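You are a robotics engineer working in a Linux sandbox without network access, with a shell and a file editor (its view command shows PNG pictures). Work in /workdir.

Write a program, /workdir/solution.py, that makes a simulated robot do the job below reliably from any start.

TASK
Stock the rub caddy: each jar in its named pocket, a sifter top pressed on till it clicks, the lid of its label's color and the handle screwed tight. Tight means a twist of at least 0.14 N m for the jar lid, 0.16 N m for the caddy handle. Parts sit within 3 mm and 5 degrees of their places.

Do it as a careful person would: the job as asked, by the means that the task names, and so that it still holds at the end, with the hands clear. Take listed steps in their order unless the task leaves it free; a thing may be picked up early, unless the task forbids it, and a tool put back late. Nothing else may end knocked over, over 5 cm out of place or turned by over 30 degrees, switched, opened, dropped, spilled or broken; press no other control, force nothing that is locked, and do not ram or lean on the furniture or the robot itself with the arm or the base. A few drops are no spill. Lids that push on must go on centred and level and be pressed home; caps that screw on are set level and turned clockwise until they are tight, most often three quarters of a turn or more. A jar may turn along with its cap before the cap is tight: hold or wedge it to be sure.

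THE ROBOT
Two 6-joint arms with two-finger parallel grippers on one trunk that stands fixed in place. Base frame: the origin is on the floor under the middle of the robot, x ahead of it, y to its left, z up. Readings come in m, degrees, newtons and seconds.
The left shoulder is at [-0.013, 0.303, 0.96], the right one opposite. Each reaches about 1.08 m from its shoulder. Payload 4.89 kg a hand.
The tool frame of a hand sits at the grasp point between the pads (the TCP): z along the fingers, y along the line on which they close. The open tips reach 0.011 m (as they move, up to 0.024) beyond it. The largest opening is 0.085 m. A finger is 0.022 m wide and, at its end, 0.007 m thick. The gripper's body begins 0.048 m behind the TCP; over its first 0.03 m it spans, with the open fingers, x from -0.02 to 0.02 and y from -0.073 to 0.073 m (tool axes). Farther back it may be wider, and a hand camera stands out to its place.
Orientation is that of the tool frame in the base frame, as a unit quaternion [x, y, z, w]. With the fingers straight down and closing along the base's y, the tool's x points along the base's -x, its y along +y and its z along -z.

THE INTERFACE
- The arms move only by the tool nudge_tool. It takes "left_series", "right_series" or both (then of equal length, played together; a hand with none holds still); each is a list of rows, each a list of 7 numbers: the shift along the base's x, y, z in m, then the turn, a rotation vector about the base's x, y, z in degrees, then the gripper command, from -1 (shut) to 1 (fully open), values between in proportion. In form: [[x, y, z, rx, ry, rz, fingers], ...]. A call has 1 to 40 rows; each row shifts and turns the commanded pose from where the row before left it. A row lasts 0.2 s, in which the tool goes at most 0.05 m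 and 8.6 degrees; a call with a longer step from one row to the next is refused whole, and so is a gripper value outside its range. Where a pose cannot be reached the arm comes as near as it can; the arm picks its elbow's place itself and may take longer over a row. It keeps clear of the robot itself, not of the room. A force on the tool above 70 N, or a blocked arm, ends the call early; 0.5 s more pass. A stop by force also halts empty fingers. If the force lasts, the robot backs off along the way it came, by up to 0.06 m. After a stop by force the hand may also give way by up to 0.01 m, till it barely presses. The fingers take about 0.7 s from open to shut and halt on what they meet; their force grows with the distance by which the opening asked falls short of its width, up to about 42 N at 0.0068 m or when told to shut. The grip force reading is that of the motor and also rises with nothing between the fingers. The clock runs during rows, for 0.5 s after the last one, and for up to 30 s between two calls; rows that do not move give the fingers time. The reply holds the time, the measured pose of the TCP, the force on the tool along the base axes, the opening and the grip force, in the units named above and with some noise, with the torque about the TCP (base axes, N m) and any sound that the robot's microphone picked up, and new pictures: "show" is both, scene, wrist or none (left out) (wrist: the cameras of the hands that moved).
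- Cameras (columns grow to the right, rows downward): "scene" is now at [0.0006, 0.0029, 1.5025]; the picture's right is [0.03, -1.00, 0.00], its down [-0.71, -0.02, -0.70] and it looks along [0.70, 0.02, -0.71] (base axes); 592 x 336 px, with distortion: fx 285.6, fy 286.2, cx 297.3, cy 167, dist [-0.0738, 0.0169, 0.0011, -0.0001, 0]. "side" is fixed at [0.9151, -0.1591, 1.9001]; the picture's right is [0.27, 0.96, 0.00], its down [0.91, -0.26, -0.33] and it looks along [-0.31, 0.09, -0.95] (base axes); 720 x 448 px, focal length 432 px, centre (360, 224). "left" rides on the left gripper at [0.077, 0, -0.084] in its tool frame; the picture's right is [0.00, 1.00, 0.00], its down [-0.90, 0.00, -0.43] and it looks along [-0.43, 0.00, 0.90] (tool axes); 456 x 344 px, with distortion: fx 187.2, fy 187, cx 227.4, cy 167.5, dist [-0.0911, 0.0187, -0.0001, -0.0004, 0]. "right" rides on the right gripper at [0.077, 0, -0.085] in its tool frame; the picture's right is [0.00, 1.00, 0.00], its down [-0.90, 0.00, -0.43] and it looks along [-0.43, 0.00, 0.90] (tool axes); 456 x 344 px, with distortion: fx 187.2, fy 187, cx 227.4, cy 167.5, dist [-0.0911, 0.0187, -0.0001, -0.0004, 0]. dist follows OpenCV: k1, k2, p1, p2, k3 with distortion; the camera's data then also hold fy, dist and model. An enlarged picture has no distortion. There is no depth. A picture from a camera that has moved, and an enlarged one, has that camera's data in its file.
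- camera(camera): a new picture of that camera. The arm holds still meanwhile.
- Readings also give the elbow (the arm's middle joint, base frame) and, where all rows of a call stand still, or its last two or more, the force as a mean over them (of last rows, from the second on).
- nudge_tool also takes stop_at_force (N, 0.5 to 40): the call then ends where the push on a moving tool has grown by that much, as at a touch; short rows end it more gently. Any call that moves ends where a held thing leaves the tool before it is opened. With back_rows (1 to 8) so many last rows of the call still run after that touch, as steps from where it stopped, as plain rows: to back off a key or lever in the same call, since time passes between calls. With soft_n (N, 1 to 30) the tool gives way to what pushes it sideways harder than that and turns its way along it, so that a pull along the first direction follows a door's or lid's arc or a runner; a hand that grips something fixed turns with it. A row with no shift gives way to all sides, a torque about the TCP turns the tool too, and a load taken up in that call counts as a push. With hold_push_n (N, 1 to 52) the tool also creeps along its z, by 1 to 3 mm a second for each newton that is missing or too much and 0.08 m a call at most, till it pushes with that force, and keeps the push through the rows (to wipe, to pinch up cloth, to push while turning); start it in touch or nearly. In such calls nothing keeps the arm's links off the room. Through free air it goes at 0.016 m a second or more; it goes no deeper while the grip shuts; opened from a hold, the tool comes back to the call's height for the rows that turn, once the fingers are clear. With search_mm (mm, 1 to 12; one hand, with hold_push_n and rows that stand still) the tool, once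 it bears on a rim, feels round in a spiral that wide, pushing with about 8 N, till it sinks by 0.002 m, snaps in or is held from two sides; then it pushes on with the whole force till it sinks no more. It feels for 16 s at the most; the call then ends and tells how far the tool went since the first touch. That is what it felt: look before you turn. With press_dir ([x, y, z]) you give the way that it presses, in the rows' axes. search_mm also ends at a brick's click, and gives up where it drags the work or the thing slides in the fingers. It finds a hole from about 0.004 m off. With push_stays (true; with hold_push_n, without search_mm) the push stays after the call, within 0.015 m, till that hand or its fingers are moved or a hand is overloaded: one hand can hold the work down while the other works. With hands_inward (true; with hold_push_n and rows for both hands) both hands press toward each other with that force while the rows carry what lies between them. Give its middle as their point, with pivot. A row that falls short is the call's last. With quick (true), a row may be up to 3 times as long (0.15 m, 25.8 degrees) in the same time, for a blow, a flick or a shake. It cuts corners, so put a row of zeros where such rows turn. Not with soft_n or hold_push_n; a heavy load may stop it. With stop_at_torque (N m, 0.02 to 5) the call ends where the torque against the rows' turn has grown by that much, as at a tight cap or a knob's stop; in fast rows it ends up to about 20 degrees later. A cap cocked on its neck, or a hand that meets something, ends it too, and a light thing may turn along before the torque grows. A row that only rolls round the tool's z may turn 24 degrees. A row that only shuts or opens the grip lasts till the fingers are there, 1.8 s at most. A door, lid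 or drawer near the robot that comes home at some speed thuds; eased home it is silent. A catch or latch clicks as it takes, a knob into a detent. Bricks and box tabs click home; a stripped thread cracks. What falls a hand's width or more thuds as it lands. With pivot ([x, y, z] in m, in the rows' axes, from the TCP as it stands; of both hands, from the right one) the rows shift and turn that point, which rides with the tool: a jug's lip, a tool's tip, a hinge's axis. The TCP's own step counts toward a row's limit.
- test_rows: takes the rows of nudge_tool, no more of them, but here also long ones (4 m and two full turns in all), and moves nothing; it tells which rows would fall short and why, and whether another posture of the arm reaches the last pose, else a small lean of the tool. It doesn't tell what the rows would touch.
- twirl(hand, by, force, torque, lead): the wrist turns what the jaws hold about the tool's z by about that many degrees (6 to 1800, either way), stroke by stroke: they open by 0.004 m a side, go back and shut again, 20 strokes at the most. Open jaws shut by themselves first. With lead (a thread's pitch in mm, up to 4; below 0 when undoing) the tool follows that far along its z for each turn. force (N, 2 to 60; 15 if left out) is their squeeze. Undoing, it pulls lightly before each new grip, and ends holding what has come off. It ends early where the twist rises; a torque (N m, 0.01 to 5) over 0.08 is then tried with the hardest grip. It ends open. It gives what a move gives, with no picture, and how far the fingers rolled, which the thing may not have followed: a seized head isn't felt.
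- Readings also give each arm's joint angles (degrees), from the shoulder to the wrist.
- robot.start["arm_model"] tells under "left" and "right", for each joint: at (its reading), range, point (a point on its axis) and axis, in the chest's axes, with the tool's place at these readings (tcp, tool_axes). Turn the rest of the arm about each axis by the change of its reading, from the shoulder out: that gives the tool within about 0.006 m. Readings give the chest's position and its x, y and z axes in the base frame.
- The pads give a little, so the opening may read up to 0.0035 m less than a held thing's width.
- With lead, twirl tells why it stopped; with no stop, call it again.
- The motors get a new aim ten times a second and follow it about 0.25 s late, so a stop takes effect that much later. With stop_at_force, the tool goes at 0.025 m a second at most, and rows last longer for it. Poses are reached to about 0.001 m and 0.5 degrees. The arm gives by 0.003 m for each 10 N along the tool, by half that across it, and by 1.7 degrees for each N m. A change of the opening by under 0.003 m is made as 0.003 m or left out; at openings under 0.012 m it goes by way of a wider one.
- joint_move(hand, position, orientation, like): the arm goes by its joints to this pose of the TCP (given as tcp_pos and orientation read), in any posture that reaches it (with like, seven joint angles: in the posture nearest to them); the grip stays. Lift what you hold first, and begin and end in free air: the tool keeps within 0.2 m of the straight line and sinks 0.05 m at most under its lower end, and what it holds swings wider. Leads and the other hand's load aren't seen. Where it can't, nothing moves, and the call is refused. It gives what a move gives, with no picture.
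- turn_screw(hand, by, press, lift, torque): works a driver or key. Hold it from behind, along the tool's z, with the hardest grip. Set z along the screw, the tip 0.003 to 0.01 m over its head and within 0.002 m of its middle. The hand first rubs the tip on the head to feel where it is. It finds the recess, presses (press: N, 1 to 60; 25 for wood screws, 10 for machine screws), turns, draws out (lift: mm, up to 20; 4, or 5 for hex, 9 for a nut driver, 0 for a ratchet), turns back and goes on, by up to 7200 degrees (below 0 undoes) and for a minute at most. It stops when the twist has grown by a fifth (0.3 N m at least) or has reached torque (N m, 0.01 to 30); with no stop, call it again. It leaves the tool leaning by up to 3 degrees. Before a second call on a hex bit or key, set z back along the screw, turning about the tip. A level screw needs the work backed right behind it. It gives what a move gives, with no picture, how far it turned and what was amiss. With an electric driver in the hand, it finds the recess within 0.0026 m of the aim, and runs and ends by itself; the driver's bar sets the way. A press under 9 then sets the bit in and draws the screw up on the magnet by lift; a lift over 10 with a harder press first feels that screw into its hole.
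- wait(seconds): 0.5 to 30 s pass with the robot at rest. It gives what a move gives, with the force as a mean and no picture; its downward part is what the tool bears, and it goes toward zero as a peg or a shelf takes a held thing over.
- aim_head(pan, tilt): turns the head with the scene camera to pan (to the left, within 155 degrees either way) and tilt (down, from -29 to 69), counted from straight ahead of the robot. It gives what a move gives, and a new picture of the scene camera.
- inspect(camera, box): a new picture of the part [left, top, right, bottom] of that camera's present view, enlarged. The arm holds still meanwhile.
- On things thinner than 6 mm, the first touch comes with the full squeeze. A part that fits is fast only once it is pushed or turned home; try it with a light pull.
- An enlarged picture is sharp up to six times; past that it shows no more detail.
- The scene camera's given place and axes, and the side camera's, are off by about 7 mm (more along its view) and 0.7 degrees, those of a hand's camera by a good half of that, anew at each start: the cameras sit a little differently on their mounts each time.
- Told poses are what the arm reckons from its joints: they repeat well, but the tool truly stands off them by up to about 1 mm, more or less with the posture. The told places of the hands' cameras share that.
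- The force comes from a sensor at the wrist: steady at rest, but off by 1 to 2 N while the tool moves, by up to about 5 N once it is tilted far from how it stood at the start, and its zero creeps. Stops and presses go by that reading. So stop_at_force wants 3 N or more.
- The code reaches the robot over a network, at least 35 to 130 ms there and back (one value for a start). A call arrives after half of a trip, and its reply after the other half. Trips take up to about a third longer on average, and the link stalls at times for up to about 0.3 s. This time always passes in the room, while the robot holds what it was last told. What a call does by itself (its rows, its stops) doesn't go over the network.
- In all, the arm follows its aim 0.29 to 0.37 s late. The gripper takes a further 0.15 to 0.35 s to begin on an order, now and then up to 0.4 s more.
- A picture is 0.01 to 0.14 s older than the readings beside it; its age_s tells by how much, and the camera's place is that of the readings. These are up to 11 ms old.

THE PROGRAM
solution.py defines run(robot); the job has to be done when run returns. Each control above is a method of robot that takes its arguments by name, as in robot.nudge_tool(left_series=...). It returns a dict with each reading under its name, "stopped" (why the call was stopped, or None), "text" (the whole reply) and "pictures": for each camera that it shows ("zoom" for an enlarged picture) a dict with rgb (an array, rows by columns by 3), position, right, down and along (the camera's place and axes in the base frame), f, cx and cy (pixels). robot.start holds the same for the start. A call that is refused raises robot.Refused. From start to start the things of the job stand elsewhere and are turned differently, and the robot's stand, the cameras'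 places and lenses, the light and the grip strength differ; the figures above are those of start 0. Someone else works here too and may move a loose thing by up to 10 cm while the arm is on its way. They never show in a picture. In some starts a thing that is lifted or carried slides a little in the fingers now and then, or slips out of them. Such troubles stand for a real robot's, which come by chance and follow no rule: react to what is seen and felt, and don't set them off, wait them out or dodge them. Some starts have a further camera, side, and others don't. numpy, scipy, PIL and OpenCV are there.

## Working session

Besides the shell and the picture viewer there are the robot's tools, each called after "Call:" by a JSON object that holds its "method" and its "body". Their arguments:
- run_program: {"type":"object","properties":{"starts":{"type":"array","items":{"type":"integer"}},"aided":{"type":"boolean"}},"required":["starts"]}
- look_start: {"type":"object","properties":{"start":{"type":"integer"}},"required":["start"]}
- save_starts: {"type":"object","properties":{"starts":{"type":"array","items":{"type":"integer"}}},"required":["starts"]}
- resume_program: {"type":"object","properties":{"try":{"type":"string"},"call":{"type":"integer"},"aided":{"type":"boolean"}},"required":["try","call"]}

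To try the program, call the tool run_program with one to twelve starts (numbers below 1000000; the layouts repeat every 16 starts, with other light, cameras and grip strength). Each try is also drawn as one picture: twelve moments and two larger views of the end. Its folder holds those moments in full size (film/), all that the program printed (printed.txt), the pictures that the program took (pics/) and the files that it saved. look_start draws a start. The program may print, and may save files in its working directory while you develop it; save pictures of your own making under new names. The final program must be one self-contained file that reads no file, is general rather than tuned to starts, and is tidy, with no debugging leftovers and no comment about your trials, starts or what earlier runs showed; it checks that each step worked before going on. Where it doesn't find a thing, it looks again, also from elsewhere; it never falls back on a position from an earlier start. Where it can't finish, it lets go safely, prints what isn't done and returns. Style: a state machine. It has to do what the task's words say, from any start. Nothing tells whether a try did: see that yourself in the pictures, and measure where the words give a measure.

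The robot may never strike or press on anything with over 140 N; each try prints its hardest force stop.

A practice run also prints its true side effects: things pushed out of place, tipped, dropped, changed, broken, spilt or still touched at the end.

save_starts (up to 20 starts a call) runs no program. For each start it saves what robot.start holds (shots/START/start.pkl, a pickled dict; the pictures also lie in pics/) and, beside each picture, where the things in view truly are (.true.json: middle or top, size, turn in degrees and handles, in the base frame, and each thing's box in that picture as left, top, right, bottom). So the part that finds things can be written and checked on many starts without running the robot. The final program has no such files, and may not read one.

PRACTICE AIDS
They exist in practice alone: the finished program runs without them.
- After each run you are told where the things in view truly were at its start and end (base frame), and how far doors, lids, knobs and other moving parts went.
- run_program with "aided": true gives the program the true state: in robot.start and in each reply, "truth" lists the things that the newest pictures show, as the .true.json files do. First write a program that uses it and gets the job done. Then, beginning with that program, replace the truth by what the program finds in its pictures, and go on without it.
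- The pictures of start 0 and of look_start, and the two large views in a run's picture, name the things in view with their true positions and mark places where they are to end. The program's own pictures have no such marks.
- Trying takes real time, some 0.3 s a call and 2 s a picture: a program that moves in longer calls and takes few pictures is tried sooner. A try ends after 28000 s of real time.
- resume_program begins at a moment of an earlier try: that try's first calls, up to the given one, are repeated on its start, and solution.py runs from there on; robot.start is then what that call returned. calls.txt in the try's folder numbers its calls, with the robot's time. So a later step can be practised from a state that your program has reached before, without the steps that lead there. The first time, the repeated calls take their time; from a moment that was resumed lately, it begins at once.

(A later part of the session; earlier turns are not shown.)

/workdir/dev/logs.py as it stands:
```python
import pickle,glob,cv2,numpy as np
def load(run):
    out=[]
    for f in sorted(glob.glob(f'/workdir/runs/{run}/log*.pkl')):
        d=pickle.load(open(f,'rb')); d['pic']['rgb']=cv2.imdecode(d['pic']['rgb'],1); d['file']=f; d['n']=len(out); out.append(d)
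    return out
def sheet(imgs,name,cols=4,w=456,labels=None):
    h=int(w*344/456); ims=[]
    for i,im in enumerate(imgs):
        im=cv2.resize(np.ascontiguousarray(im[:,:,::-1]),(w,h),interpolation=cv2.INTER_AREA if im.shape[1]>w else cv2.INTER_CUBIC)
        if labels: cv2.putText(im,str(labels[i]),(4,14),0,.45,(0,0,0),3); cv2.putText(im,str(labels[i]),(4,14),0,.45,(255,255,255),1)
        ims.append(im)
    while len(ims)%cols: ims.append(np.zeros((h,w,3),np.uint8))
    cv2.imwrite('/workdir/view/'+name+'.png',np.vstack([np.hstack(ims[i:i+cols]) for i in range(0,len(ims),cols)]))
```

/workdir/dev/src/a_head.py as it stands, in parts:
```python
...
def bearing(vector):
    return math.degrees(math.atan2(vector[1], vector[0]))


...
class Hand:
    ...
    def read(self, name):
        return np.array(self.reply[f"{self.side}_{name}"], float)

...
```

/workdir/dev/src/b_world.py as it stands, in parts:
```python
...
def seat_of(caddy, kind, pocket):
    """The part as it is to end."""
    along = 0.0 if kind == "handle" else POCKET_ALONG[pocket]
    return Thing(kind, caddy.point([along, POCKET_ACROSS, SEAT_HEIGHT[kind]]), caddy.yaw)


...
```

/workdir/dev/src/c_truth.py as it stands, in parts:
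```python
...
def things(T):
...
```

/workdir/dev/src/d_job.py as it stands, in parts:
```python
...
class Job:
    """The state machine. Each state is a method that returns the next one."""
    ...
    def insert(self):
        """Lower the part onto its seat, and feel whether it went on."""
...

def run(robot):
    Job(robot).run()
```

```bash
cd /workdir; python -c "
import sys; sys.path.insert(0,'dev')
from logs import *
L=load('017_start12')
S=[d for d in L if d['tag'] in ('seat_full','check_full','above','grip_full','part_full') and 90<=d['n']<=122]
for d in S:
    print(d['n'],d['tag'],d.get('kind'),d.get('pocket'),[(t['name'],t['centre'],t.get('tilt')) for t in d['reply']['truth'] if 'chicken' in t['name'] and 'centre' in t])
sheet([d['pic']['rgb'] for d in S[:16]],'a',labels=[(d['n'],d['tag']) for d in S[:16]],w=380)
"
```

```text
91 grip_full lid None [('chicken rub jar', [0.572, -0.344, 0.022], 90)]
93 seat_full lid 0 [('chicken rub jar', [0.572, -0.344, 0.022], 90)]
95 check_full lid 0 [('chicken rub jar', [0.572, -0.344, 0.022], 90)]
97 above None None [('chicken rub jar', [0.572, -0.344, 0.022], 90)]
98 part_full lid None [('chicken rub jar', [0.572, -0.344, 0.022], 90)]
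100 grip_full lid None [('chicken rub jar', [0.572, -0.344, 0.022], 90)]
102 seat_full lid 1 [('chicken rub jar', [0.572, -0.344, 0.022], 90)]
104 check_full lid 1 [('chicken rub jar', [0.572, -0.344, 0.022], 90)]
106 above None None [('chicken rub jar', [0.572, -0.344, 0.022], 90)]
107 part_full lid None [('chicken rub jar', [0.572, -0.344, 0.022], 90)]
109 grip_full lid None [('chicken rub jar', [0.572, -0.344, 0.022], 90)]
111 seat_full lid 2 [('chicken rub jar', [0.572, -0.344, 0.022], 90)]
113 grip_full lid None [('chicken rub jar', [0.572, -0.344, 0.022], 90)]
118 above None None [('chicken rub jar', [0.572, -0.344, 0.022], 90)]
119 part_full lid None [('chicken rub jar', [0.572, -0.344, 0.022], 90)]
121 grip_full lid None [('chicken rub jar', [0.572, -0.344, 0.022], 90)]
```

View /workdir/view/a.png

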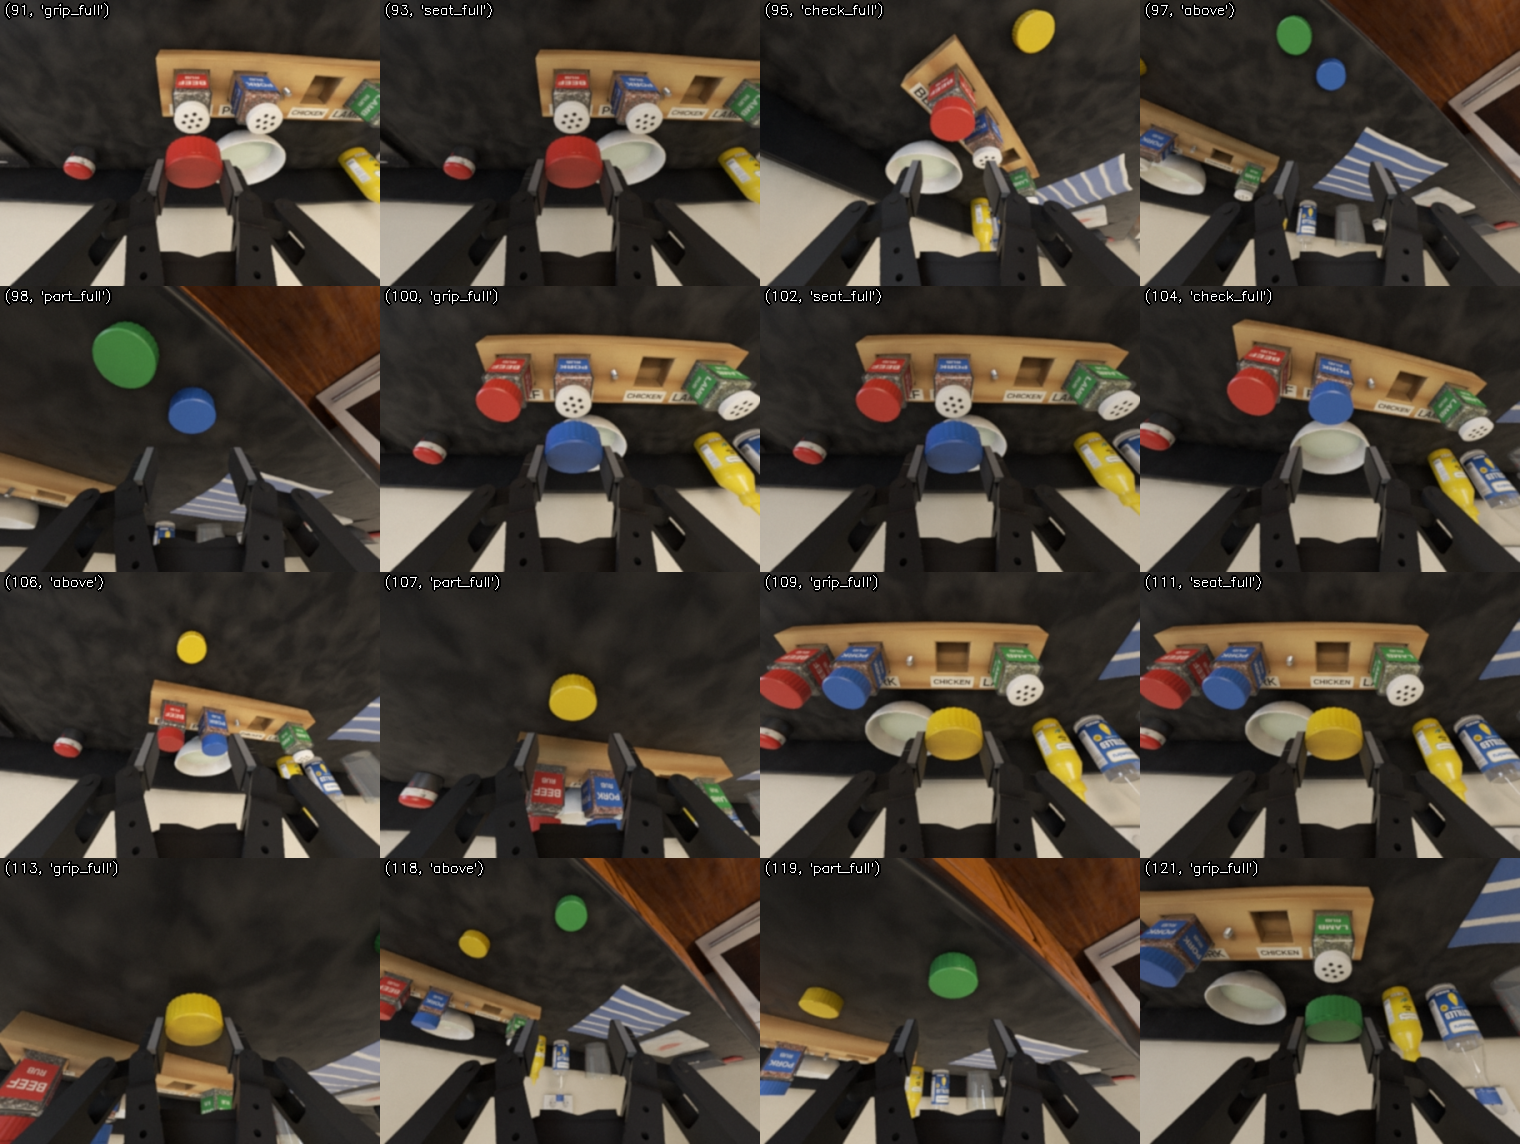

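```bash
cd /workdir; python -c "
import sys; sys.path.insert(0,'dev')
from logs import *
L=load('017_start12')
S=[d for d in L if 70<=d['n']<=82 and d['tag'] in ('seat','check_full','check','above','grip','part_full')]
for d in S:
    print(d['n'],d['tag'],d.get('kind'),d.get('pocket'),[(t['name'],t['centre'],t.get('tilt')) for t in d['reply']['truth'] if 'chicken' in t['name'] and 'centre' in t])
sheet([d['pic']['rgb'] for d in S[:8]],'a',labels=[(d['n'],d['tag']) for d in S[:8]],w=380)
"; awk '$2>195 && $2<222' runs/017_start12/calls.txt | tr '\n' ';'
```

```text
70 above None None [('chicken rub jar', [0.915, -0.091, 0.97], 0)]
71 part_full sifter None [('chicken rub jar', [0.915, -0.091, 0.97], 0)]
74 grip sifter None [('chicken rub jar', [0.915, -0.091, 0.97], 0)]
76 seat sifter 2 [('chicken rub jar', [0.915, -0.091, 0.97], 0)]
77 check_full sifter 2 [('chicken rub jar', [0.915, -0.091, 1.025], 0)]
78 check sifter 2 [('chicken rub jar', [0.915, -0.091, 1.025], 0)]
79 above None None [('chicken rub jar', [0.345, -0.418, 1.225], 20)]
80 part_full sifter None [('chicken rub jar', [0.344, -0.418, 1.225], 20)]
158 195.2 s nudge_tool;159 197.3 s nudge_tool;160 199.2 s nudge_tool;161 202.2 s nudge_tool;162 202.3 s camera;163 202.4 s inspect;164 202.5 s camera;165 202.6 s inspect;166 203.9 s nudge_tool;167 206.8 s nudge_tool;168 208.2 s nudge_tool;169 211.9 s nudge_tool;170 214.2 s nudge_tool;171 215.5 s nudge_tool;172 215.6 s camera;173 215.7 s inspect;174 221.7 s nudge_tool;
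```

View /workdir/view/a.png

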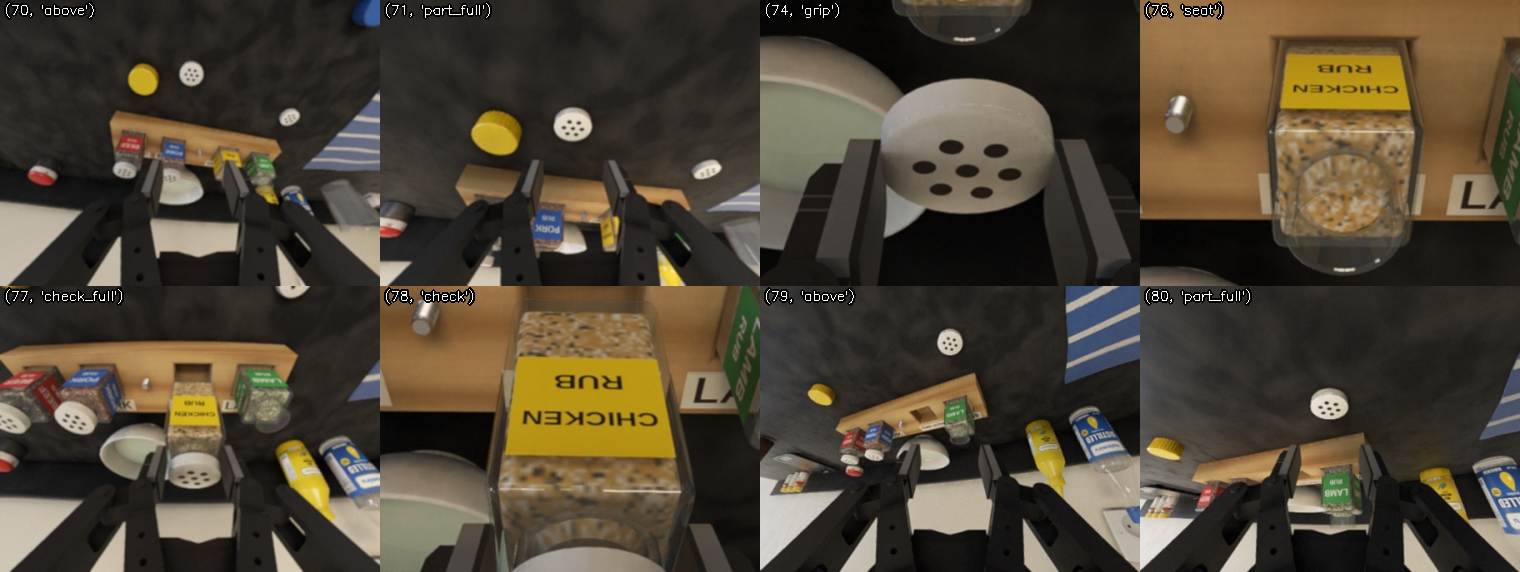

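```bash
cd /workdir; awk '$2>150 && $2<166' runs/017_start12/calls.txt | tr '\n' ';'; echo; awk '$2>176 && $2<191' runs/017_start12/calls.txt | tr '\n' ';'; echo;  awk '$2>237 && $2<252' runs/017_start12/calls.txt | tr '\n' ';'; echo; ls runs/017_start12 | grep -v log; ls runs/017_start12/pics | head -3
```

```text
119 151.0 s nudge_tool;120 151.1 s camera;121 151.2 s inspect;122 151.3 s camera;123 151.4 s inspect;124 152.7 s nudge_tool;125 155.6 s nudge_tool;126 156.7 s nudge_tool;127 161.0 s nudge_tool;128 162.3 s nudge_tool;129 163.6 s nudge_tool;130 163.7 s camera;131 163.8 s inspect;
140 176.7 s nudge_tool;141 176.8 s camera;142 176.9 s inspect;143 177.0 s camera;144 177.1 s inspect;145 178.4 s nudge_tool;146 181.3 s nudge_tool;147 182.8 s nudge_tool;148 186.5 s nudge_tool;149 188.0 s nudge_tool;150 189.3 s nudge_tool;151 189.3 s camera;152 189.5 s inspect;
188 238.0 s nudge_tool;189 240.9 s nudge_tool;190 242.4 s nudge_tool;191 246.1 s nudge_tool;192 248.4 s nudge_tool;193 249.7 s nudge_tool;194 249.8 s camera;195 249.9 s inspect;
calls.txt
film
film.png
pics
printed.txt
solution.py
000_left.json
000_left.png
000_right.json
```

```bash
cd /workdir; awk '$2>383 && $2<460 {printf "%s:%.1f(%s) ", $1, $2-p, substr($4,1,1)} {p=$2}' runs/017_start0/calls.txt; echo; echo;  awk '$2>590 && $2<629 {printf "%s:%.1f(%s) ", $1, $2-p, substr($4,1,1)} {p=$2}' runs/017_start12/calls.txt; echo; grep -E "twist|tight|caddy|in hand lid" runs/017_start6/printed.txt | tail -32| cut -c1-90
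```

```text
262:1.9(n) 263:3.1(n) 264:0.1(c) 265:0.0(i) 266:0.1(c) 267:0.1(i) 268:1.3(n) 269:3.0(n) 270:1.6(n) 271:3.4(n) 272:6.6(n) 273:2.5(n) 274:5.1(n) 275:1.7(n) 276:6.6(n) 277:1.8(n) 278:4.9(n) 279:1.8(n) 280:6.7(n) 281:2.1(n) 282:4.9(n) 283:1.7(n) 284:2.3(n) 285:1.6(n) 286:1.0(n) 287:2.2(n) 288:1.0(n) 289:0.9(n) 290:1.0(n) 291:0.9(n) 292:1.0(n) 293:2.1(n) 294:1.3(n) 295:0.0(c) 296:0.1(i) 

396:3.8(n) 397:1.6(n) 398:6.1(n) 399:1.9(n) 400:3.5(n) 401:1.8(n) 402:4.0(n) 403:1.5(n) 404:0.8(n) 405:1.8(n) 406:0.9(n) 407:1.1(n) 408:0.9(n) 409:0.9(n) 410:0.9(n) 411:0.9(n) 412:0.9(n) 413:0.9(n) 414:0.9(n) 415:1.8(n) 416:1.4(n) 417:0.0(c) 418:0.2(i) 
      caddy [ 0.975 -0.057  0.91 ] -102.0 [([0.954, -0.19, 0.97], [0.922, 1.019], 0)]
      caddy [ 0.975 -0.057  0.91 ] -101.0 [([0.97, -0.115, 0.97], [0.922, 1.019], 0)]
      caddy [ 0.975 -0.057  0.91 ] -101.0 [([0.992, -0.002, 0.97], [0.922, 1.019], 0)]
      caddy [ 0.975 -0.057  0.91 ] -101.0 [([1.008, 0.074, 1.017], [1.012, 1.021], 0)]
      caddy [ 0.975 -0.057  0.91 ] -101.0 [([0.992, -0.002, 1.017], [1.012, 1.021], 0)]
      caddy [ 0.975 -0.057  0.91 ] -101.0 [([0.97, -0.115, 1.017], [1.012, 1.021], 0)]
      caddy [ 0.975 -0.057  0.91 ] -101.0 [([0.955, -0.19, 1.017], [1.012, 1.021], 0)]
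      in hand lid [-0.1 -0.7  0.1] tilt 0
[  350 s]    twist 0.33 / 0.29
[  350 s] the lid of pocket LAMB: tight after 452 degrees
      caddy [ 0.926 -0.06   0.91 ] -81.0 [([0.955, -0.192, 1.017], [1.012, 1.021], 0), ([0
      in hand lid [-1.5 -0.6  4. ] tilt 3
[  431 s]    twist 0.66 / 0.67
[  431 s] the lid of pocket CHICKEN: tight after 454 degrees
      caddy [ 0.886 -0.109  0.91 ] -14.0 [([0.943, -0.117, 1.017], [1.012, 1.021], 0), ([0
      in hand lid [-0.4 -0.6 -0.5] tilt 0
[  538 s]    twist 0.46 / 0.48
[  538 s] the lid of pocket BEEF: tight after 450 degrees
      caddy [0.818 0.052 0.91 ] 66.0 [([0.756, -0.068, 1.015], [1.005, 1.025], 0), ([0.756
      in hand lid [-0.  -0.5 -0.2] tilt 0
[  630 s]    twist 0.55 / 0.58
[  630 s] the lid of pocket PORK: tight after 440 degrees
      caddy [0.818 0.052 0.91 ] 66.0 [([0.788, 0.002, 1.017], [1.012, 1.021], 0), ([0.788,
[  700 s]    twist 0.12 / 0.02
[  784 s]    twist 0.19 / 0.03
[  812 s]    twist 0.31 / 0.05
[  840 s]    twist 0.18 / 0.05
[  868 s]    twist 0.17 / 0.02
[  913 s]    twist 0.31 / 0.37
[  913 s] the handle: tight after 1332 degrees
      caddy [0.819 0.052 0.91 ] 69.0 [([0.813, 0.054, 1.013], [0.946, 1.079], 0)]
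[  920 s] the caddy is stocked
```

```bash
cd /workdir; cat > dev/src/e_dev.py <<'E'


import sys
class Spy:
    def __init__(s,robot):
        s.r=robot; s.start=robot.start; s.Refused=robot.Refused; s.f=open('trace.txt','w'); s.n=0
    def __getattr__(s,name):
        fn=getattr(s.r,name)
        def call(**k):
            r=fn(**k); s.n+=1
            if name in('nudge_tool','wait'):
                side='left' if 'left_series' in k else 'right' if 'right_series' in k else s.side
                s.side=side
                fr=sys._getframe(1); st=[]
                while fr:
                    if isinstance(fr.f_locals.get('self'),Job): st.append(fr.f_code.co_name)
                    fr=fr.f_back
                A=Rotation.from_quat(r[side+'_orientation']).as_matrix()
                heard=r['text'].split('heard')[1].split('\n')[0][:30] if 'heard' in r['text'] else ''
                print('%4d %6.1f %s %-22s p %s yaw %6.1f tilt %5.1f F %s T %s w %.1f g %.0f %s %s'%(s.n,r['t'],side[0],'<'.join(st[:-1])[:22],np.round(np.array(r[side+'_tcp_pos'])*1e3,1),bearing(A[:,1])-90,math.degrees(math.atan2(-A[2,0],-A[2,2])),np.round(r[side+'_ft_force'],1),np.round(r[side+'_wrist_torque'],2),r[side+'_width']*1e3,r[side+'_gripper_force'],str(r['stopped'] or '')[:50],heard),file=s.f,flush=True)
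            return r
        return call
def run(robot):
    np.set_printoptions(suppress=True,linewidth=200)
    job=Job(Spy(robot))
    if robot.start['t']>1 and 'truth' in robot.start:
        T=things(robot.camera(camera='scene')['truth']); c=[t for t in T if t.kind=='caddy'][0]
        for st in job.steps:
            g=seat_of(c,st.kind,st.pocket)
            st.done=any(t.kind==st.kind and np.linalg.norm(t.at-g.at)<.005 for t in T)
        print('resumed',[s.done for s in job.steps])
    job.run()
E
python - <<'E'
import re
s=open('/workdir/dev/src/d_job.py').read()
s=s[:s.index('\n\ndef run(robot):')]
open('/workdir/dev/src/d_job.py','w').write(s+'\n')
open('/workdir/dev/src/e_run.py','w').write('\n\ndef run(robot):\n    Job(robot).run()\n')
E
tail -3 dev/src/d_job.py; cat dev/src/a_head.py dev/src/b_world.py dev/src/c_truth.py dev/src/d_job.py dev/src/e_dev.py > solution.py; python -c "import solution"; awk '$2>255 && $2<288 {printf "%s:%.1f(%s) ", $1, $2, substr($4,1,1)}' runs/017_start0/calls.txt
```

```text
        poses.append((side_at_work, within_reach(side_at_work, wish)))
    return poses

187:257.2(n) 188:258.6(n) 189:259.9(n) 190:260.0(c) 191:260.1(i) 192:262.6(n) 193:262.7(c) 194:264.5(n) 195:264.5(c) 196:264.6(i) 197:265.8(n) 198:267.9(n) 199:269.5(n) 200:272.1(n) 201:272.2(c) 202:272.2(i) 203:272.3(c) 204:272.4(i) 205:273.7(n) 206:276.7(n) 207:277.8(n) 208:281.0(n) 209:282.7(n) 210:284.0(n) 211:284.1(c) 212:284.1(i) 
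```

```bash
cd /workdir; python - <<'E'
s=open('/workdir/dev/src/e_dev.py').read()
s=s.replace("            return r\n        return call","            if r.get('t',0)>UNTIL: raise Over\n            return r\n        return call").replace("class Spy:","UNTIL=1e9\nclass Over(Exception): pass\nclass Spy:").replace("    job.run()\n","    try: job.run()\n    except Over: print('cut')\n")
open('/workdir/dev/src/e_dev.py','w').write(s)
E
cat > dev/mk.sh <<'E'
#!/bin/bash
# mk.sh eyes tail [until]
cd /workdir; cat dev/src/a_head.py dev/src/b_world.py dev/src/c_$1.py dev/src/d_job.py dev/src/e_$2.py > solution.py
[ -n "$3" ] && sed -i "s/^UNTIL=1e9/UNTIL=$3/" solution.py
python -c "import solution" && wc -l solution.py
E
chmod +x dev/mk.sh; dev/mk.sh truth dev 500
```

```text
1068 solution.py
```

Call:
{"method": "resume_program", "body": {"try": "017_start0", "call": 191, "aided": true}}

```text
start 0: the program ran to its end; ended at 500 s after 129 calls; force stops 0; side effects: rub lid chicken is still touched; picture: runs/018_start0/film.png
truly, at the start (base frame, m): rub caddy middle [0.891, -0.1, 0.935], turned -90.0 degrees; beef rub jar middle [0.691, -0.34, 0.958], turned 68.0 degrees; pork rub jar middle [0.74, 0.071, 0.958], turned 132.0 degrees; chicken rub jar middle [0.814, -0.336, 0.958], turned -101.0 degrees; lamb rub jar middle [0.857, 0.134, 0.958], turned -3.0 degrees; sifter top middle [0.994, -0.015, 0.914], turned 171.0 degrees; jar lid middle [0.669, -0.133, 0.92], turned 100.0 degrees; sifter top middle [0.791, -0.026, 0.914], turned -120.0 degrees; jar lid middle [0.752, -0.174, 0.92], turned -14.0 degrees; sifter top middle [0.912, -0.333, 0.914], turned -77.0 degrees; jar lid middle [0.705, -0.257, 0.92], turned -147.0 degrees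; sifter top middle [0.624, -0.256, 0.915], turned -4.0 degrees; jar lid middle [0.696, -0.06, 0.92], turned -70.0 degrees; caddy handle middle [0.803, -0.232, 0.925], turned 88.0 degrees
truly, at the end (base frame, m): rub caddy middle [0.843, -0.15, 0.935], turned -17.0 degrees; beef rub jar middle [0.716, -0.103, 0.97], turned 163.0 degrees; pork rub jar middle [0.79, -0.126, 0.97], turned 163.0 degrees; chicken rub jar middle [0.9, -0.159, 0.971], turned -19.0 degrees; lamb rub jar middle [0.974, -0.182, 0.97], turned 72.0 degrees; sifter top middle [0.9, -0.159, 1.017], turned -142.0 degrees; jar lid middle [0.66, -0.165, 0.92], turned 90.0 degrees; sifter top middle [0.79, -0.126, 1.017], turned -54.0 degrees; jar lid middle [0.745, -0.191, 0.92], turned -18.0 degrees; sifter top middle [0.974, -0.182, 1.017], turned -18.0 degrees; jar lid middle [0.9, -0.159, 1.015], turned -178.0 degrees; sifter top middle [0.716, -0.103, 1.017], turned 105.0 degrees; jar lid middle [0.974, -0.182, 1.015], turned -113.0 degrees; caddy handle middle [0.78, -0.25, 0.924], turned 176.0 degrees; bowl of soapy water middle [1.11, -0.13, 0.944], turned 0.0 degrees; cutlery drawer middle [0.856, 0.05, 0.758], slid to 0.0 (shut 0.0, open 0.425)
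truly, parts that move: corner drawer slides from 0 (shut) to 425 (open) mm: 0 at the start, 0 to 0 on the way, 0 at the end; head of the pepper mill turns from 0 (shut) to 3600 (open) degrees: 0 at the start, 0 to 0 on the way, 0 at the end; cutlery drawer slides from 0 (shut) to 425 (open) mm: 0 at the start, 0 to 0 on the way, 0 at the end; dial turns from 0 (shut) to 355 (open) degrees: 0 at the start, 0 to 0 on the way, 0 at the end
resumed [True, True, True, True, True, True, True, False, False, False, False, False, False]
found [('lid', 'red'), ('lid', 'blue'), ('sifter', ''), ('lid', 'yellow'), ('lid', 'green'), ('handle', '')]
      in hand sifter [-0.  -0.8  0.1] tilt 0
      caddy [ 0.892 -0.1    0.91 ] -90.0 [([0.9, -0.235, 1.017], [1.012, 1.021], 0)]
[  330 s] the sifter of pocket LAMB: done
      in hand lid [-0.3 -0.4 -0.3] tilt 0
[  416 s]    twist 0.49 / 0.53
[  416 s] the lid of pocket LAMB: tight after 443 degrees
      caddy [ 0.892 -0.1    0.91 ] -90.0 [([0.9, -0.235, 1.017], [1.012, 1.021], 0), ([0.9, -0.235, 1.015], [1.005, 1.025], 0)]
[  418 s] the lid of pocket LAMB: done
      in hand lid [ 0.1 -0.7 -1.1] tilt 0
cut
```

```bash
cd /workdir; grep -E "press|screw|tighten|insert|check" runs/018_start0/trace.txt | cut -c1-175
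```

```text
  43  319.6 r insert                 p [ 890.7 -234.7 1055.5] yaw   -0.2 tilt  32.3 F [-0.3  0.6 -0.1] T [-0.06 -0.05 -0.05] w 36.4 g 42  
  44  322.5 r insert                 p [ 900.2 -234.5 1043.2] yaw   -0.2 tilt  20.1 F [-0.6  0.5  0. ] T [-0.07 -0.08 -0.02] w 36.4 g 42  
  45  324.1 r insert                 p [ 899.9 -234.8 1040.8] yaw   -0.2 tilt  20.1 F [-0.5  0.6  0.9] T [-0.01 -0.03 -0.02] w 36.4 g 42 stopped in row 3 (right hand): the for
  46  327.3 r press                  p [ 899.9 -234.4 1039.6] yaw   -0.2 tilt  20.6 F [-1.3  0.9  3.2] T [-0.03 -0.12 -0.02] w 36.4 g 42 stopped in row 13 (right hand): the fo
  47  328.9 r let_go<check           p [ 900.1 -235.5 1038.4] yaw   -0.2 tilt  20.0 F [-0.3  0.4 -0.1] T [-0.06 -0.04 -0.02] w 43.2 g 0  
  48  330.3 r rise<check             p [ 899.9 -234.9 1093.6] yaw   -0.2 tilt  20.0 F [-0.3  0.3 -0.5] T [-0.03 -0.06 -0.03] w 43.2 g 0  
  64  348.6 r insert                 p [ 889.  -234.6 1061.5] yaw    0.1 tilt  32.0 F [-0.5  0.6  0.7] T [-0.05 -0.02 -0.05] w 44.0 g 41  
  65  351.5 r insert                 p [ 900.4 -234.5 1049.1] yaw    0.1 tilt  20.1 F [-0.7  0.   0.2] T [ 0.   -0.09 -0.02] w 44.0 g 42  
  66  353.6 r insert                 p [ 900.1 -234.7 1040.4] yaw   -0.0 tilt  20.3 F [ 0.1 -0.1  1.2] T [ 0.02 -0.07  0.  ] w 44.0 g 41 stopped in row 6 (right hand): the for
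  67  357.7 r screw                  p [ 899.7 -235.1 1039.7] yaw  -75.2 tilt  20.0 F [-0.4 -0.7  6.8] T [ 0.05 -0.14  0.07] w 44.0 g 42  
  68  360.2 r let_go<screw           p [ 899.8 -235.1 1036.6] yaw  -75.3 tilt  19.9 F [-1.5 -0.7  0.7] T [ 0.12 -0.2   0.05] w 51.2 g 0  
  69  365.9 r screw                  p [ 900.4 -235.2 1039. ] yaw -265.0 tilt  19.7 F [ 0.5  0.4 -0.1] T [-0.04  0.04  0.06] w 51.2 g 0  
  70  367.7 r screw                  p [ 900.3 -234.7 1039.2] yaw -264.8 tilt  19.6 F [0.3 0.3 0.1] T [-0.04  0.07  0.05] w 44.0 g 41  
  71  376.2 r screw                  p [ 899.5 -234.9 1037.7] yaw  -75.1 tilt  20.0 F [-0.9 -1.   6.4] T [ 0.1  -0.22  0.1 ] w 44.0 g 42  
  72  378.0 r let_go<screw           p [ 899.6 -234.9 1037.8] yaw  -75.1 tilt  20.0 F [-1.9 -0.5  1.2] T [ 0.14 -0.23  0.07] w 51.2 g 0  
  73  383.7 r screw                  p [ 899.7 -235.  1033.8] yaw -264.9 tilt  19.7 F [ 0.7 -0.6  0.1] T [0.08 0.07 0.07] w 51.2 g 0  
  74  385.5 r screw                  p [ 900.1 -235.  1034. ] yaw -264.9 tilt  19.7 F [1.  0.2 0.6] T [-0.03  0.12  0.08] w 43.5 g 42  
  75  393.3 r screw                  p [ 900.  -234.6 1032.6] yaw  -75.0 tilt  20.0 F [-2.2 -1.   6.9] T [ 0.18 -0.28  0.07] w 43.5 g 41  
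  76  395.4 r let_go<screw           p [ 900.1 -234.5 1029.7] yaw  -75.0 tilt  20.0 F [-1.4 -1.2  0.8] T [ 0.2  -0.19  0.06] w 51.2 g 0  
  77  401.1 r screw                  p [ 899.4 -235.2 1032.2] yaw -265.0 tilt  20.0 F [ 0.  -0.3  0. ] T [ 0.06 -0.01  0.02] w 51.2 g 0  
  78  402.9 r screw                  p [ 899.6 -235.1 1032.4] yaw -265.0 tilt  20.0 F [-0.3  0.5  2.4] T [-0.02  0.05  0.05] w 44.0 g 41  
  79  405.3 r screw                  p [ 899.6 -234.9 1032.2] yaw   67.3 tilt  20.2 F [ 0.9 -0.4  0.6] T [ 0.04 -0.02  0.03] w 44.0 g 42 stopped in row 7 (right hand): the tor
  80  406.9 r let_go<screw           p [ 899.6 -234.9 1032.2] yaw   67.4 tilt  20.2 F [ 0.1  0.1 -0.5] T [ 0.01 -0.01  0.03] w 51.2 g 0  
  81  407.9 r tighten<screw          p [ 900.4 -234.7 1032.3] yaw   67.5 tilt  19.9 F [ 0.2 -0.2  0.1] T [0.03 0.01 0.04] w 51.2 g 0  
  82  409.9 r tighten<screw          p [ 900.2 -234.6 1032.4] yaw   67.4 tilt  20.0 F [-0.2  0.4  2.5] T [-0.01 -0.03  0.04] w 44.0 g 41  
  83  410.9 r tighten<screw          p [ 899.7 -234.6 1032.3] yaw   65.7 tilt  20.0 F [-0.9  0.   2.3] T [ 0.04 -0.01  0.2 ] w 44.0 g 41  
  84  411.8 r tighten<screw          p [ 899.7 -234.6 1032.3] yaw   63.7 tilt  20.0 F [-2.6 -0.8  3.2] T [0.03 0.02 0.29] w 44.0 g 41  
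  85  412.8 r tighten<screw          p [ 899.8 -234.6 1032.3] yaw   61.6 tilt  19.9 F [-2.2 -0.3  2.9] T [-0.01  0.05  0.29] w 44.0 g 41  
  86  413.7 r tighten<screw          p [ 899.9 -234.6 1032.3] yaw   59.4 tilt  19.9 F [-2.7 -0.2  2.6] T [0.05 0.03 0.29] w 44.0 g 41  
  87  414.7 r tighten<screw          p [ 900.  -234.6 1032.3] yaw   58.1 tilt  20.0 F [-2.3 -0.7  2.7] T [ 0.08 -0.02  0.53] w 44.0 g 42  
  88  416.3 r let_go<tighten<screw   p [ 900.9 -234.8 1031.7] yaw   57.0 tilt  19.9 F [-0.2  0.2  0.2] T [-0.02 -0.04  0.  ] w 51.2 g 0  
  89  417.7 r rise<check             p [ 900.8 -235.1 1087.4] yaw   57.0 tilt  19.9 F [ 0.7  0.2 -0.6] T [0.01 0.07 0.03] w 51.2 g 0  
 105  435.5 r insert                 p [ 888.3 -158.  1061.7] yaw    0.2 tilt  31.7 F [-1.   0.7  0. ] T [-0.08 -0.15 -0.06] w 44.0 g 42  
 106  438.5 r insert                 p [ 900.1 -157.  1049.7] yaw    0.2 tilt  20.1 F [-1.4  0.   0.3] T [-0.02 -0.14 -0.02] w 44.0 g 41  
 107  440.2 r insert                 p [ 899.6 -157.  1040.3] yaw    0.1 tilt  20.2 F [-0.3  0.2  1.5] T [ 0.   -0.09  0.  ] w 44.0 g 41 stopped in row 6 (right hand): the for
 108  443.9 r screw                  p [ 900.4 -159.1 1039.8] yaw   88.7 tilt  19.9 F [ 1.1 -1.6 -1.1] T [ 0.01  0.04 -0.55] w 43.5 g 40  
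 109  450.4 r screw                  p [ 899.5 -157.7 1039.3] yaw  -53.7 tilt  20.4 F [-1.6 -4.3  6.4] T [-0.13 -0.13  0.06] w 43.5 g 40  
 110  452.5 r let_go<screw           p [ 899.4 -155.8 1035.3] yaw  -53.7 tilt  20.0 F [-1.4 -0.7  0.3] T [ 0.11 -0.19  0.05] w 51.7 g 0  
 111  457.5 r screw                  p [ 900.4 -158.6 1039.8] yaw -269.9 tilt  20.1 F [ 0.5  0.  -0.2] T [0.03 0.06 0.05] w 51.7 g 0  
 112  459.4 r screw                  p [ 899.9 -158.9 1040. ] yaw -270.0 tilt  19.7 F [1.4 0.8 2.5] T [-0.01  0.03  0.05] w 44.0 g 42  
 113  465.9 r screw                  p [ 900.3 -157.6 1039. ] yaw  -54.9 tilt  20.3 F [-1.9 -2.4  6.4] T [ 0.08 -0.14  0.08] w 44.0 g 42  
 114  468.0 r let_go<screw           p [ 900.9 -156.3 1035.4] yaw  -54.9 tilt  20.2 F [-1.4 -0.8  0.8] T [ 0.14 -0.17  0.05] w 51.7 g 0  
 115  472.9 r screw                  p [ 899.9 -158.2 1040. ] yaw -269.9 tilt  19.5 F [ 0.9 -0.2  0.4] T [0.02 0.12 0.07] w 51.7 g 0  
 116  474.8 r screw                  p [ 899.8 -158.3 1039.9] yaw -269.8 tilt  19.6 F [ 0.3 -0.3  0.2] T [0.03 0.09 0.05] w 44.0 g 42  
 117  481.4 r screw                  p [ 900.  -157.6 1038.6] yaw  -54.6 tilt  20.2 F [-1.7 -3.4  7.2] T [-0.1  -0.08  0.12] w 44.0 g 41  
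 118  483.2 r let_go<screw           p [ 900.7 -156.2 1035.7] yaw  -54.6 tilt  20.2 F [-1.2 -0.6  0.6] T [ 0.09 -0.16  0.02] w 50.8 g 0  
 119  488.1 r screw                  p [ 899.7 -158.  1037.3] yaw   89.9 tilt  19.6 F [0.7 0.  0.5] T [-0.02  0.09  0.06] w 50.8 g 0  
 120  489.8 r screw                  p [ 899.7 -158.1 1037.4] yaw   89.9 tilt  19.6 F [1.  0.  0.3] T [0.01 0.08 0.06] w 44.4 g 41  
 121  492.2 r screw                  p [ 899.6 -158.4 1037.4] yaw   72.0 tilt  19.9 F [1.2 0.8 0.2] T [0.   0.   0.03] w 44.4 g 41 stopped in row 5 (right hand): the torque gr
 122  493.9 r let_go<screw           p [ 899.5 -158.4 1037.4] yaw   72.1 tilt  19.9 F [ 0.9  0.4 -0.2] T [-0.02  0.1   0.06] w 51.2 g 0  
 123  494.8 r tighten<screw          p [ 899.6 -158.4 1037.4] yaw   72.2 tilt  19.8 F [ 0.9  0.  -0.2] T [0.03 0.1  0.07] w 51.2 g 0  
 124  496.7 r tighten<screw          p [ 899.8 -158.5 1037.4] yaw   72.2 tilt  19.8 F [0.7 0.3 0. ] T [-0.02  0.05  0.05] w 44.4 g 41  
 125  497.6 r tighten<screw          p [ 899.9 -158.5 1037.4] yaw   70.3 tilt  19.6 F [ 0.9 -2.1  0.2] T [-0.13  0.08  0.17] w 44.4 g 41  
 126  498.6 r tighten<screw          p [ 899.6 -158.3 1037.5] yaw   68.6 tilt  20.0 F [ 1.5 -3.   0.1] T [-0.21  0.09  0.32] w 44.4 g 42  
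 127  499.5 r tighten<screw          p [ 899.7 -158.3 1037.5] yaw   66.4 tilt  20.2 F [ 1.3 -2.8  0.2] T [-0.2  -0.01  0.28] w 44.4 g 42  
 128  500.5 r tighten<screw          p [ 899.6 -158.1 1037.5] yaw   64.2 tilt  20.1 F [ 1.8 -2.4  0. ] T [-0.09  0.03  0.28] w 44.4 g 42  
```

```bash
cd /workdir; cat > solution.py <<'E'
import numpy as np
def run(robot):
    s=robot.start
    side='right' if s['right_width']<.05 and s['right_width']>.03 and s['right_gripper_force']>20 else 'left'
    def go(dz,f=-1,n=1,**k):
        r=robot.nudge_tool(**{side+'_series':[[0,0,dz/n,0,0,0,f]]*n},**k)
        print(round(r['t'],1),dz,np.round(np.array(r[side+'_tcp_pos'])*1e3,1),r[side+'_ft_force'],r[side+'_width'],r[side+'_gripper_force'],r['stopped'],r['text'].split('heard')[1][:20] if 'heard' in r['text'] else '',[(t['centre'],t['tilt']) for t in r['truth'] if t['name']=='sifter top' and abs(t['centre'][1]+.091)<.01 and t['centre'][2]>1])
    go(0)
    for i in range(12): go(-.0015)
E
```

```text
(no output)
```

Call:
{"method": "resume_program", "body": {"try": "017_start12", "call": 168, "aided": true}}

```text
start 12: the program ran to its end; ended at 220 s after 13 calls; force stops 0; side effects: rub sifter0 is still touched; picture: runs/019_start12/film.png
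truly, at the start (base frame, m): rub caddy middle [0.921, -0.149, 0.935], turned 89.0 degrees; beef rub jar middle [0.783, -0.509, 0.958], turned -96.0 degrees; pork rub jar middle [0.786, -0.114, 0.958], turned -142.0 degrees; chicken rub jar middle [0.67, -0.238, 0.958], turned -164.0 degrees; lamb rub jar middle [0.74, 0.098, 0.958], turned -163.0 degrees; sifter top middle [0.769, -0.2, 0.914], turned 34.0 degrees; jar lid middle [0.599, -0.172, 0.92], turned 97.0 degrees; sifter top middle [0.709, -0.139, 0.914], turned 8.0 degrees; jar lid middle [0.622, 0.009, 0.92], turned 11.0 degrees; sifter top middle [0.843, -0.379, 0.914], turned 77.0 degrees; jar lid middle [0.792, -0.273, 0.92], turned -74.0 degrees; sifter top middle [0.809, 0.015, 0.914], turned 173.0 degrees; jar lid middle [0.607, -0.063, 0.92], turned -111.0 degrees; caddy handle middle [0.677, -0.411, 0.925], turned 118.0 degrees
truly, at the end (base frame, m): rub caddy middle [0.921, -0.149, 0.935], turned 89.0 degrees; beef rub jar middle [0.912, -0.284, 0.97], turned -91.0 degrees; pork rub jar middle [0.913, -0.206, 0.97], turned 179.0 degrees; chicken rub jar middle [0.915, -0.091, 0.97], turned 178.0 degrees; lamb rub jar middle [0.917, -0.014, 0.97], turned 179.0 degrees; sifter top middle [0.915, -0.091, 1.017], turned 16.0 degrees; jar lid middle [0.599, -0.172, 0.92], turned 97.0 degrees; sifter top middle [0.912, -0.284, 1.017], turned -16.0 degrees; jar lid middle [0.622, 0.009, 0.92], turned 11.0 degrees; sifter top middle [0.913, -0.206, 1.017], turned 74.0 degrees; jar lid middle [0.792, -0.273, 0.92], turned -74.0 degrees; sifter top middle [0.809, 0.015, 0.914], turned 173.0 degrees; jar lid middle [0.607, -0.063, 0.92], turned -111.0 degrees; caddy handle middle [0.677, -0.411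, 0.925], turned 118.0 degrees; bowl of soapy water middle [1.06, -0.18, 0.944], turned 0.0 degrees; mild mustard bottle middle [1.11, 0.14, 1.002], turned -95.0 degrees
truly, parts that move: dial turns from 0 (shut) to 355 (open) degrees: 0 at the start, 0 to 0 on the way, 0 at the end; corner drawer slides from 0 (shut) to 425 (open) mm: 0 at the start, 0 to 0 on the way, 0 at the end; head of the pepper mill turns from 0 (shut) to 3600 (open) degrees: 0 at the start, 0 to 0 on the way, 0 at the end; cutlery drawer slides from 0 (shut) to 425 (open) mm: 0 at the start, 0 to 0 on the way, 0 at the end
209.1 0 [ 914.1  -91.  1040.6] [0.5, -1.2, 0.8] 0.036 26.2 None  [([0.915, -0.091, 1.018], 0)]
210.0 -0.0015 [ 914.2  -91.1 1040.5] [0.0, -1.1, 3.2] 0.036 25.9 None  [([0.915, -0.091, 1.018], 0)]
211.0 -0.0015 [ 914.3  -90.8 1040.5] [0.1, -2.3, 5.0] 0.036 25.5 None  [([0.915, -0.091, 1.018], 0)]
211.9 -0.0015 [ 914.1  -90.9 1040.4] [1.2, -1.0, 8.1] 0.036 26.0 None  [([0.915, -0.091, 1.018], 0)]
212.7 -0.0015 [ 914.   -91.  1040.4] [1.3, -0.9, 9.1] 0.036 26.0 None  [([0.915, -0.091, 1.018], 0)]
213.6 -0.0015 [ 914.2  -91.  1040.3] [1.0, -1.2, 12.2] 0.036 25.9 None  [([0.915, -0.091, 1.018], 0)]
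214.5 -0.0015 [ 914.   -91.  1040.3] [1.1, -0.6, 12.9] 0.036 25.7 None  [([0.915, -0.091, 1.018], 0)]
215.4 -0.0015 [ 914.2  -91.1 1040.2] [-0.9, -0.8, 14.9] 0.036 25.8 None  [([0.915, -0.091, 1.017], 0)]
216.3 -0.0015 [ 913.9  -91.2 1038.8] [-1.1, -1.2, 16.2] 0.036 25.7 None : snap [([0.915, -0.091, 1.017], 0)]
217.2 -0.0015 [ 914.2  -91.1 1038.3] [-1.9, -2.3, 17.0] 0.036 26.1 None  [([0.915, -0.091, 1.017], 0)]
218.0 -0.0015 [ 914.1  -91.1 1036.4] [0.5, -1.5, 17.0] 0.0355 25.2 None  [([0.915, -0.091, 1.017], 0)]
219.0 -0.0015 [ 914.2  -90.9 1034.9] [1.2, -1.1, 16.8] 0.0352 25.8 None  [([0.915, -0.091, 1.017], 0)]
219.9 -0.0015 [ 914.3  -90.9 1034.9] [0.9, -0.8, 18.6] 0.0352 25.9 None  [([0.915, -0.091, 1.017], 0)]
```

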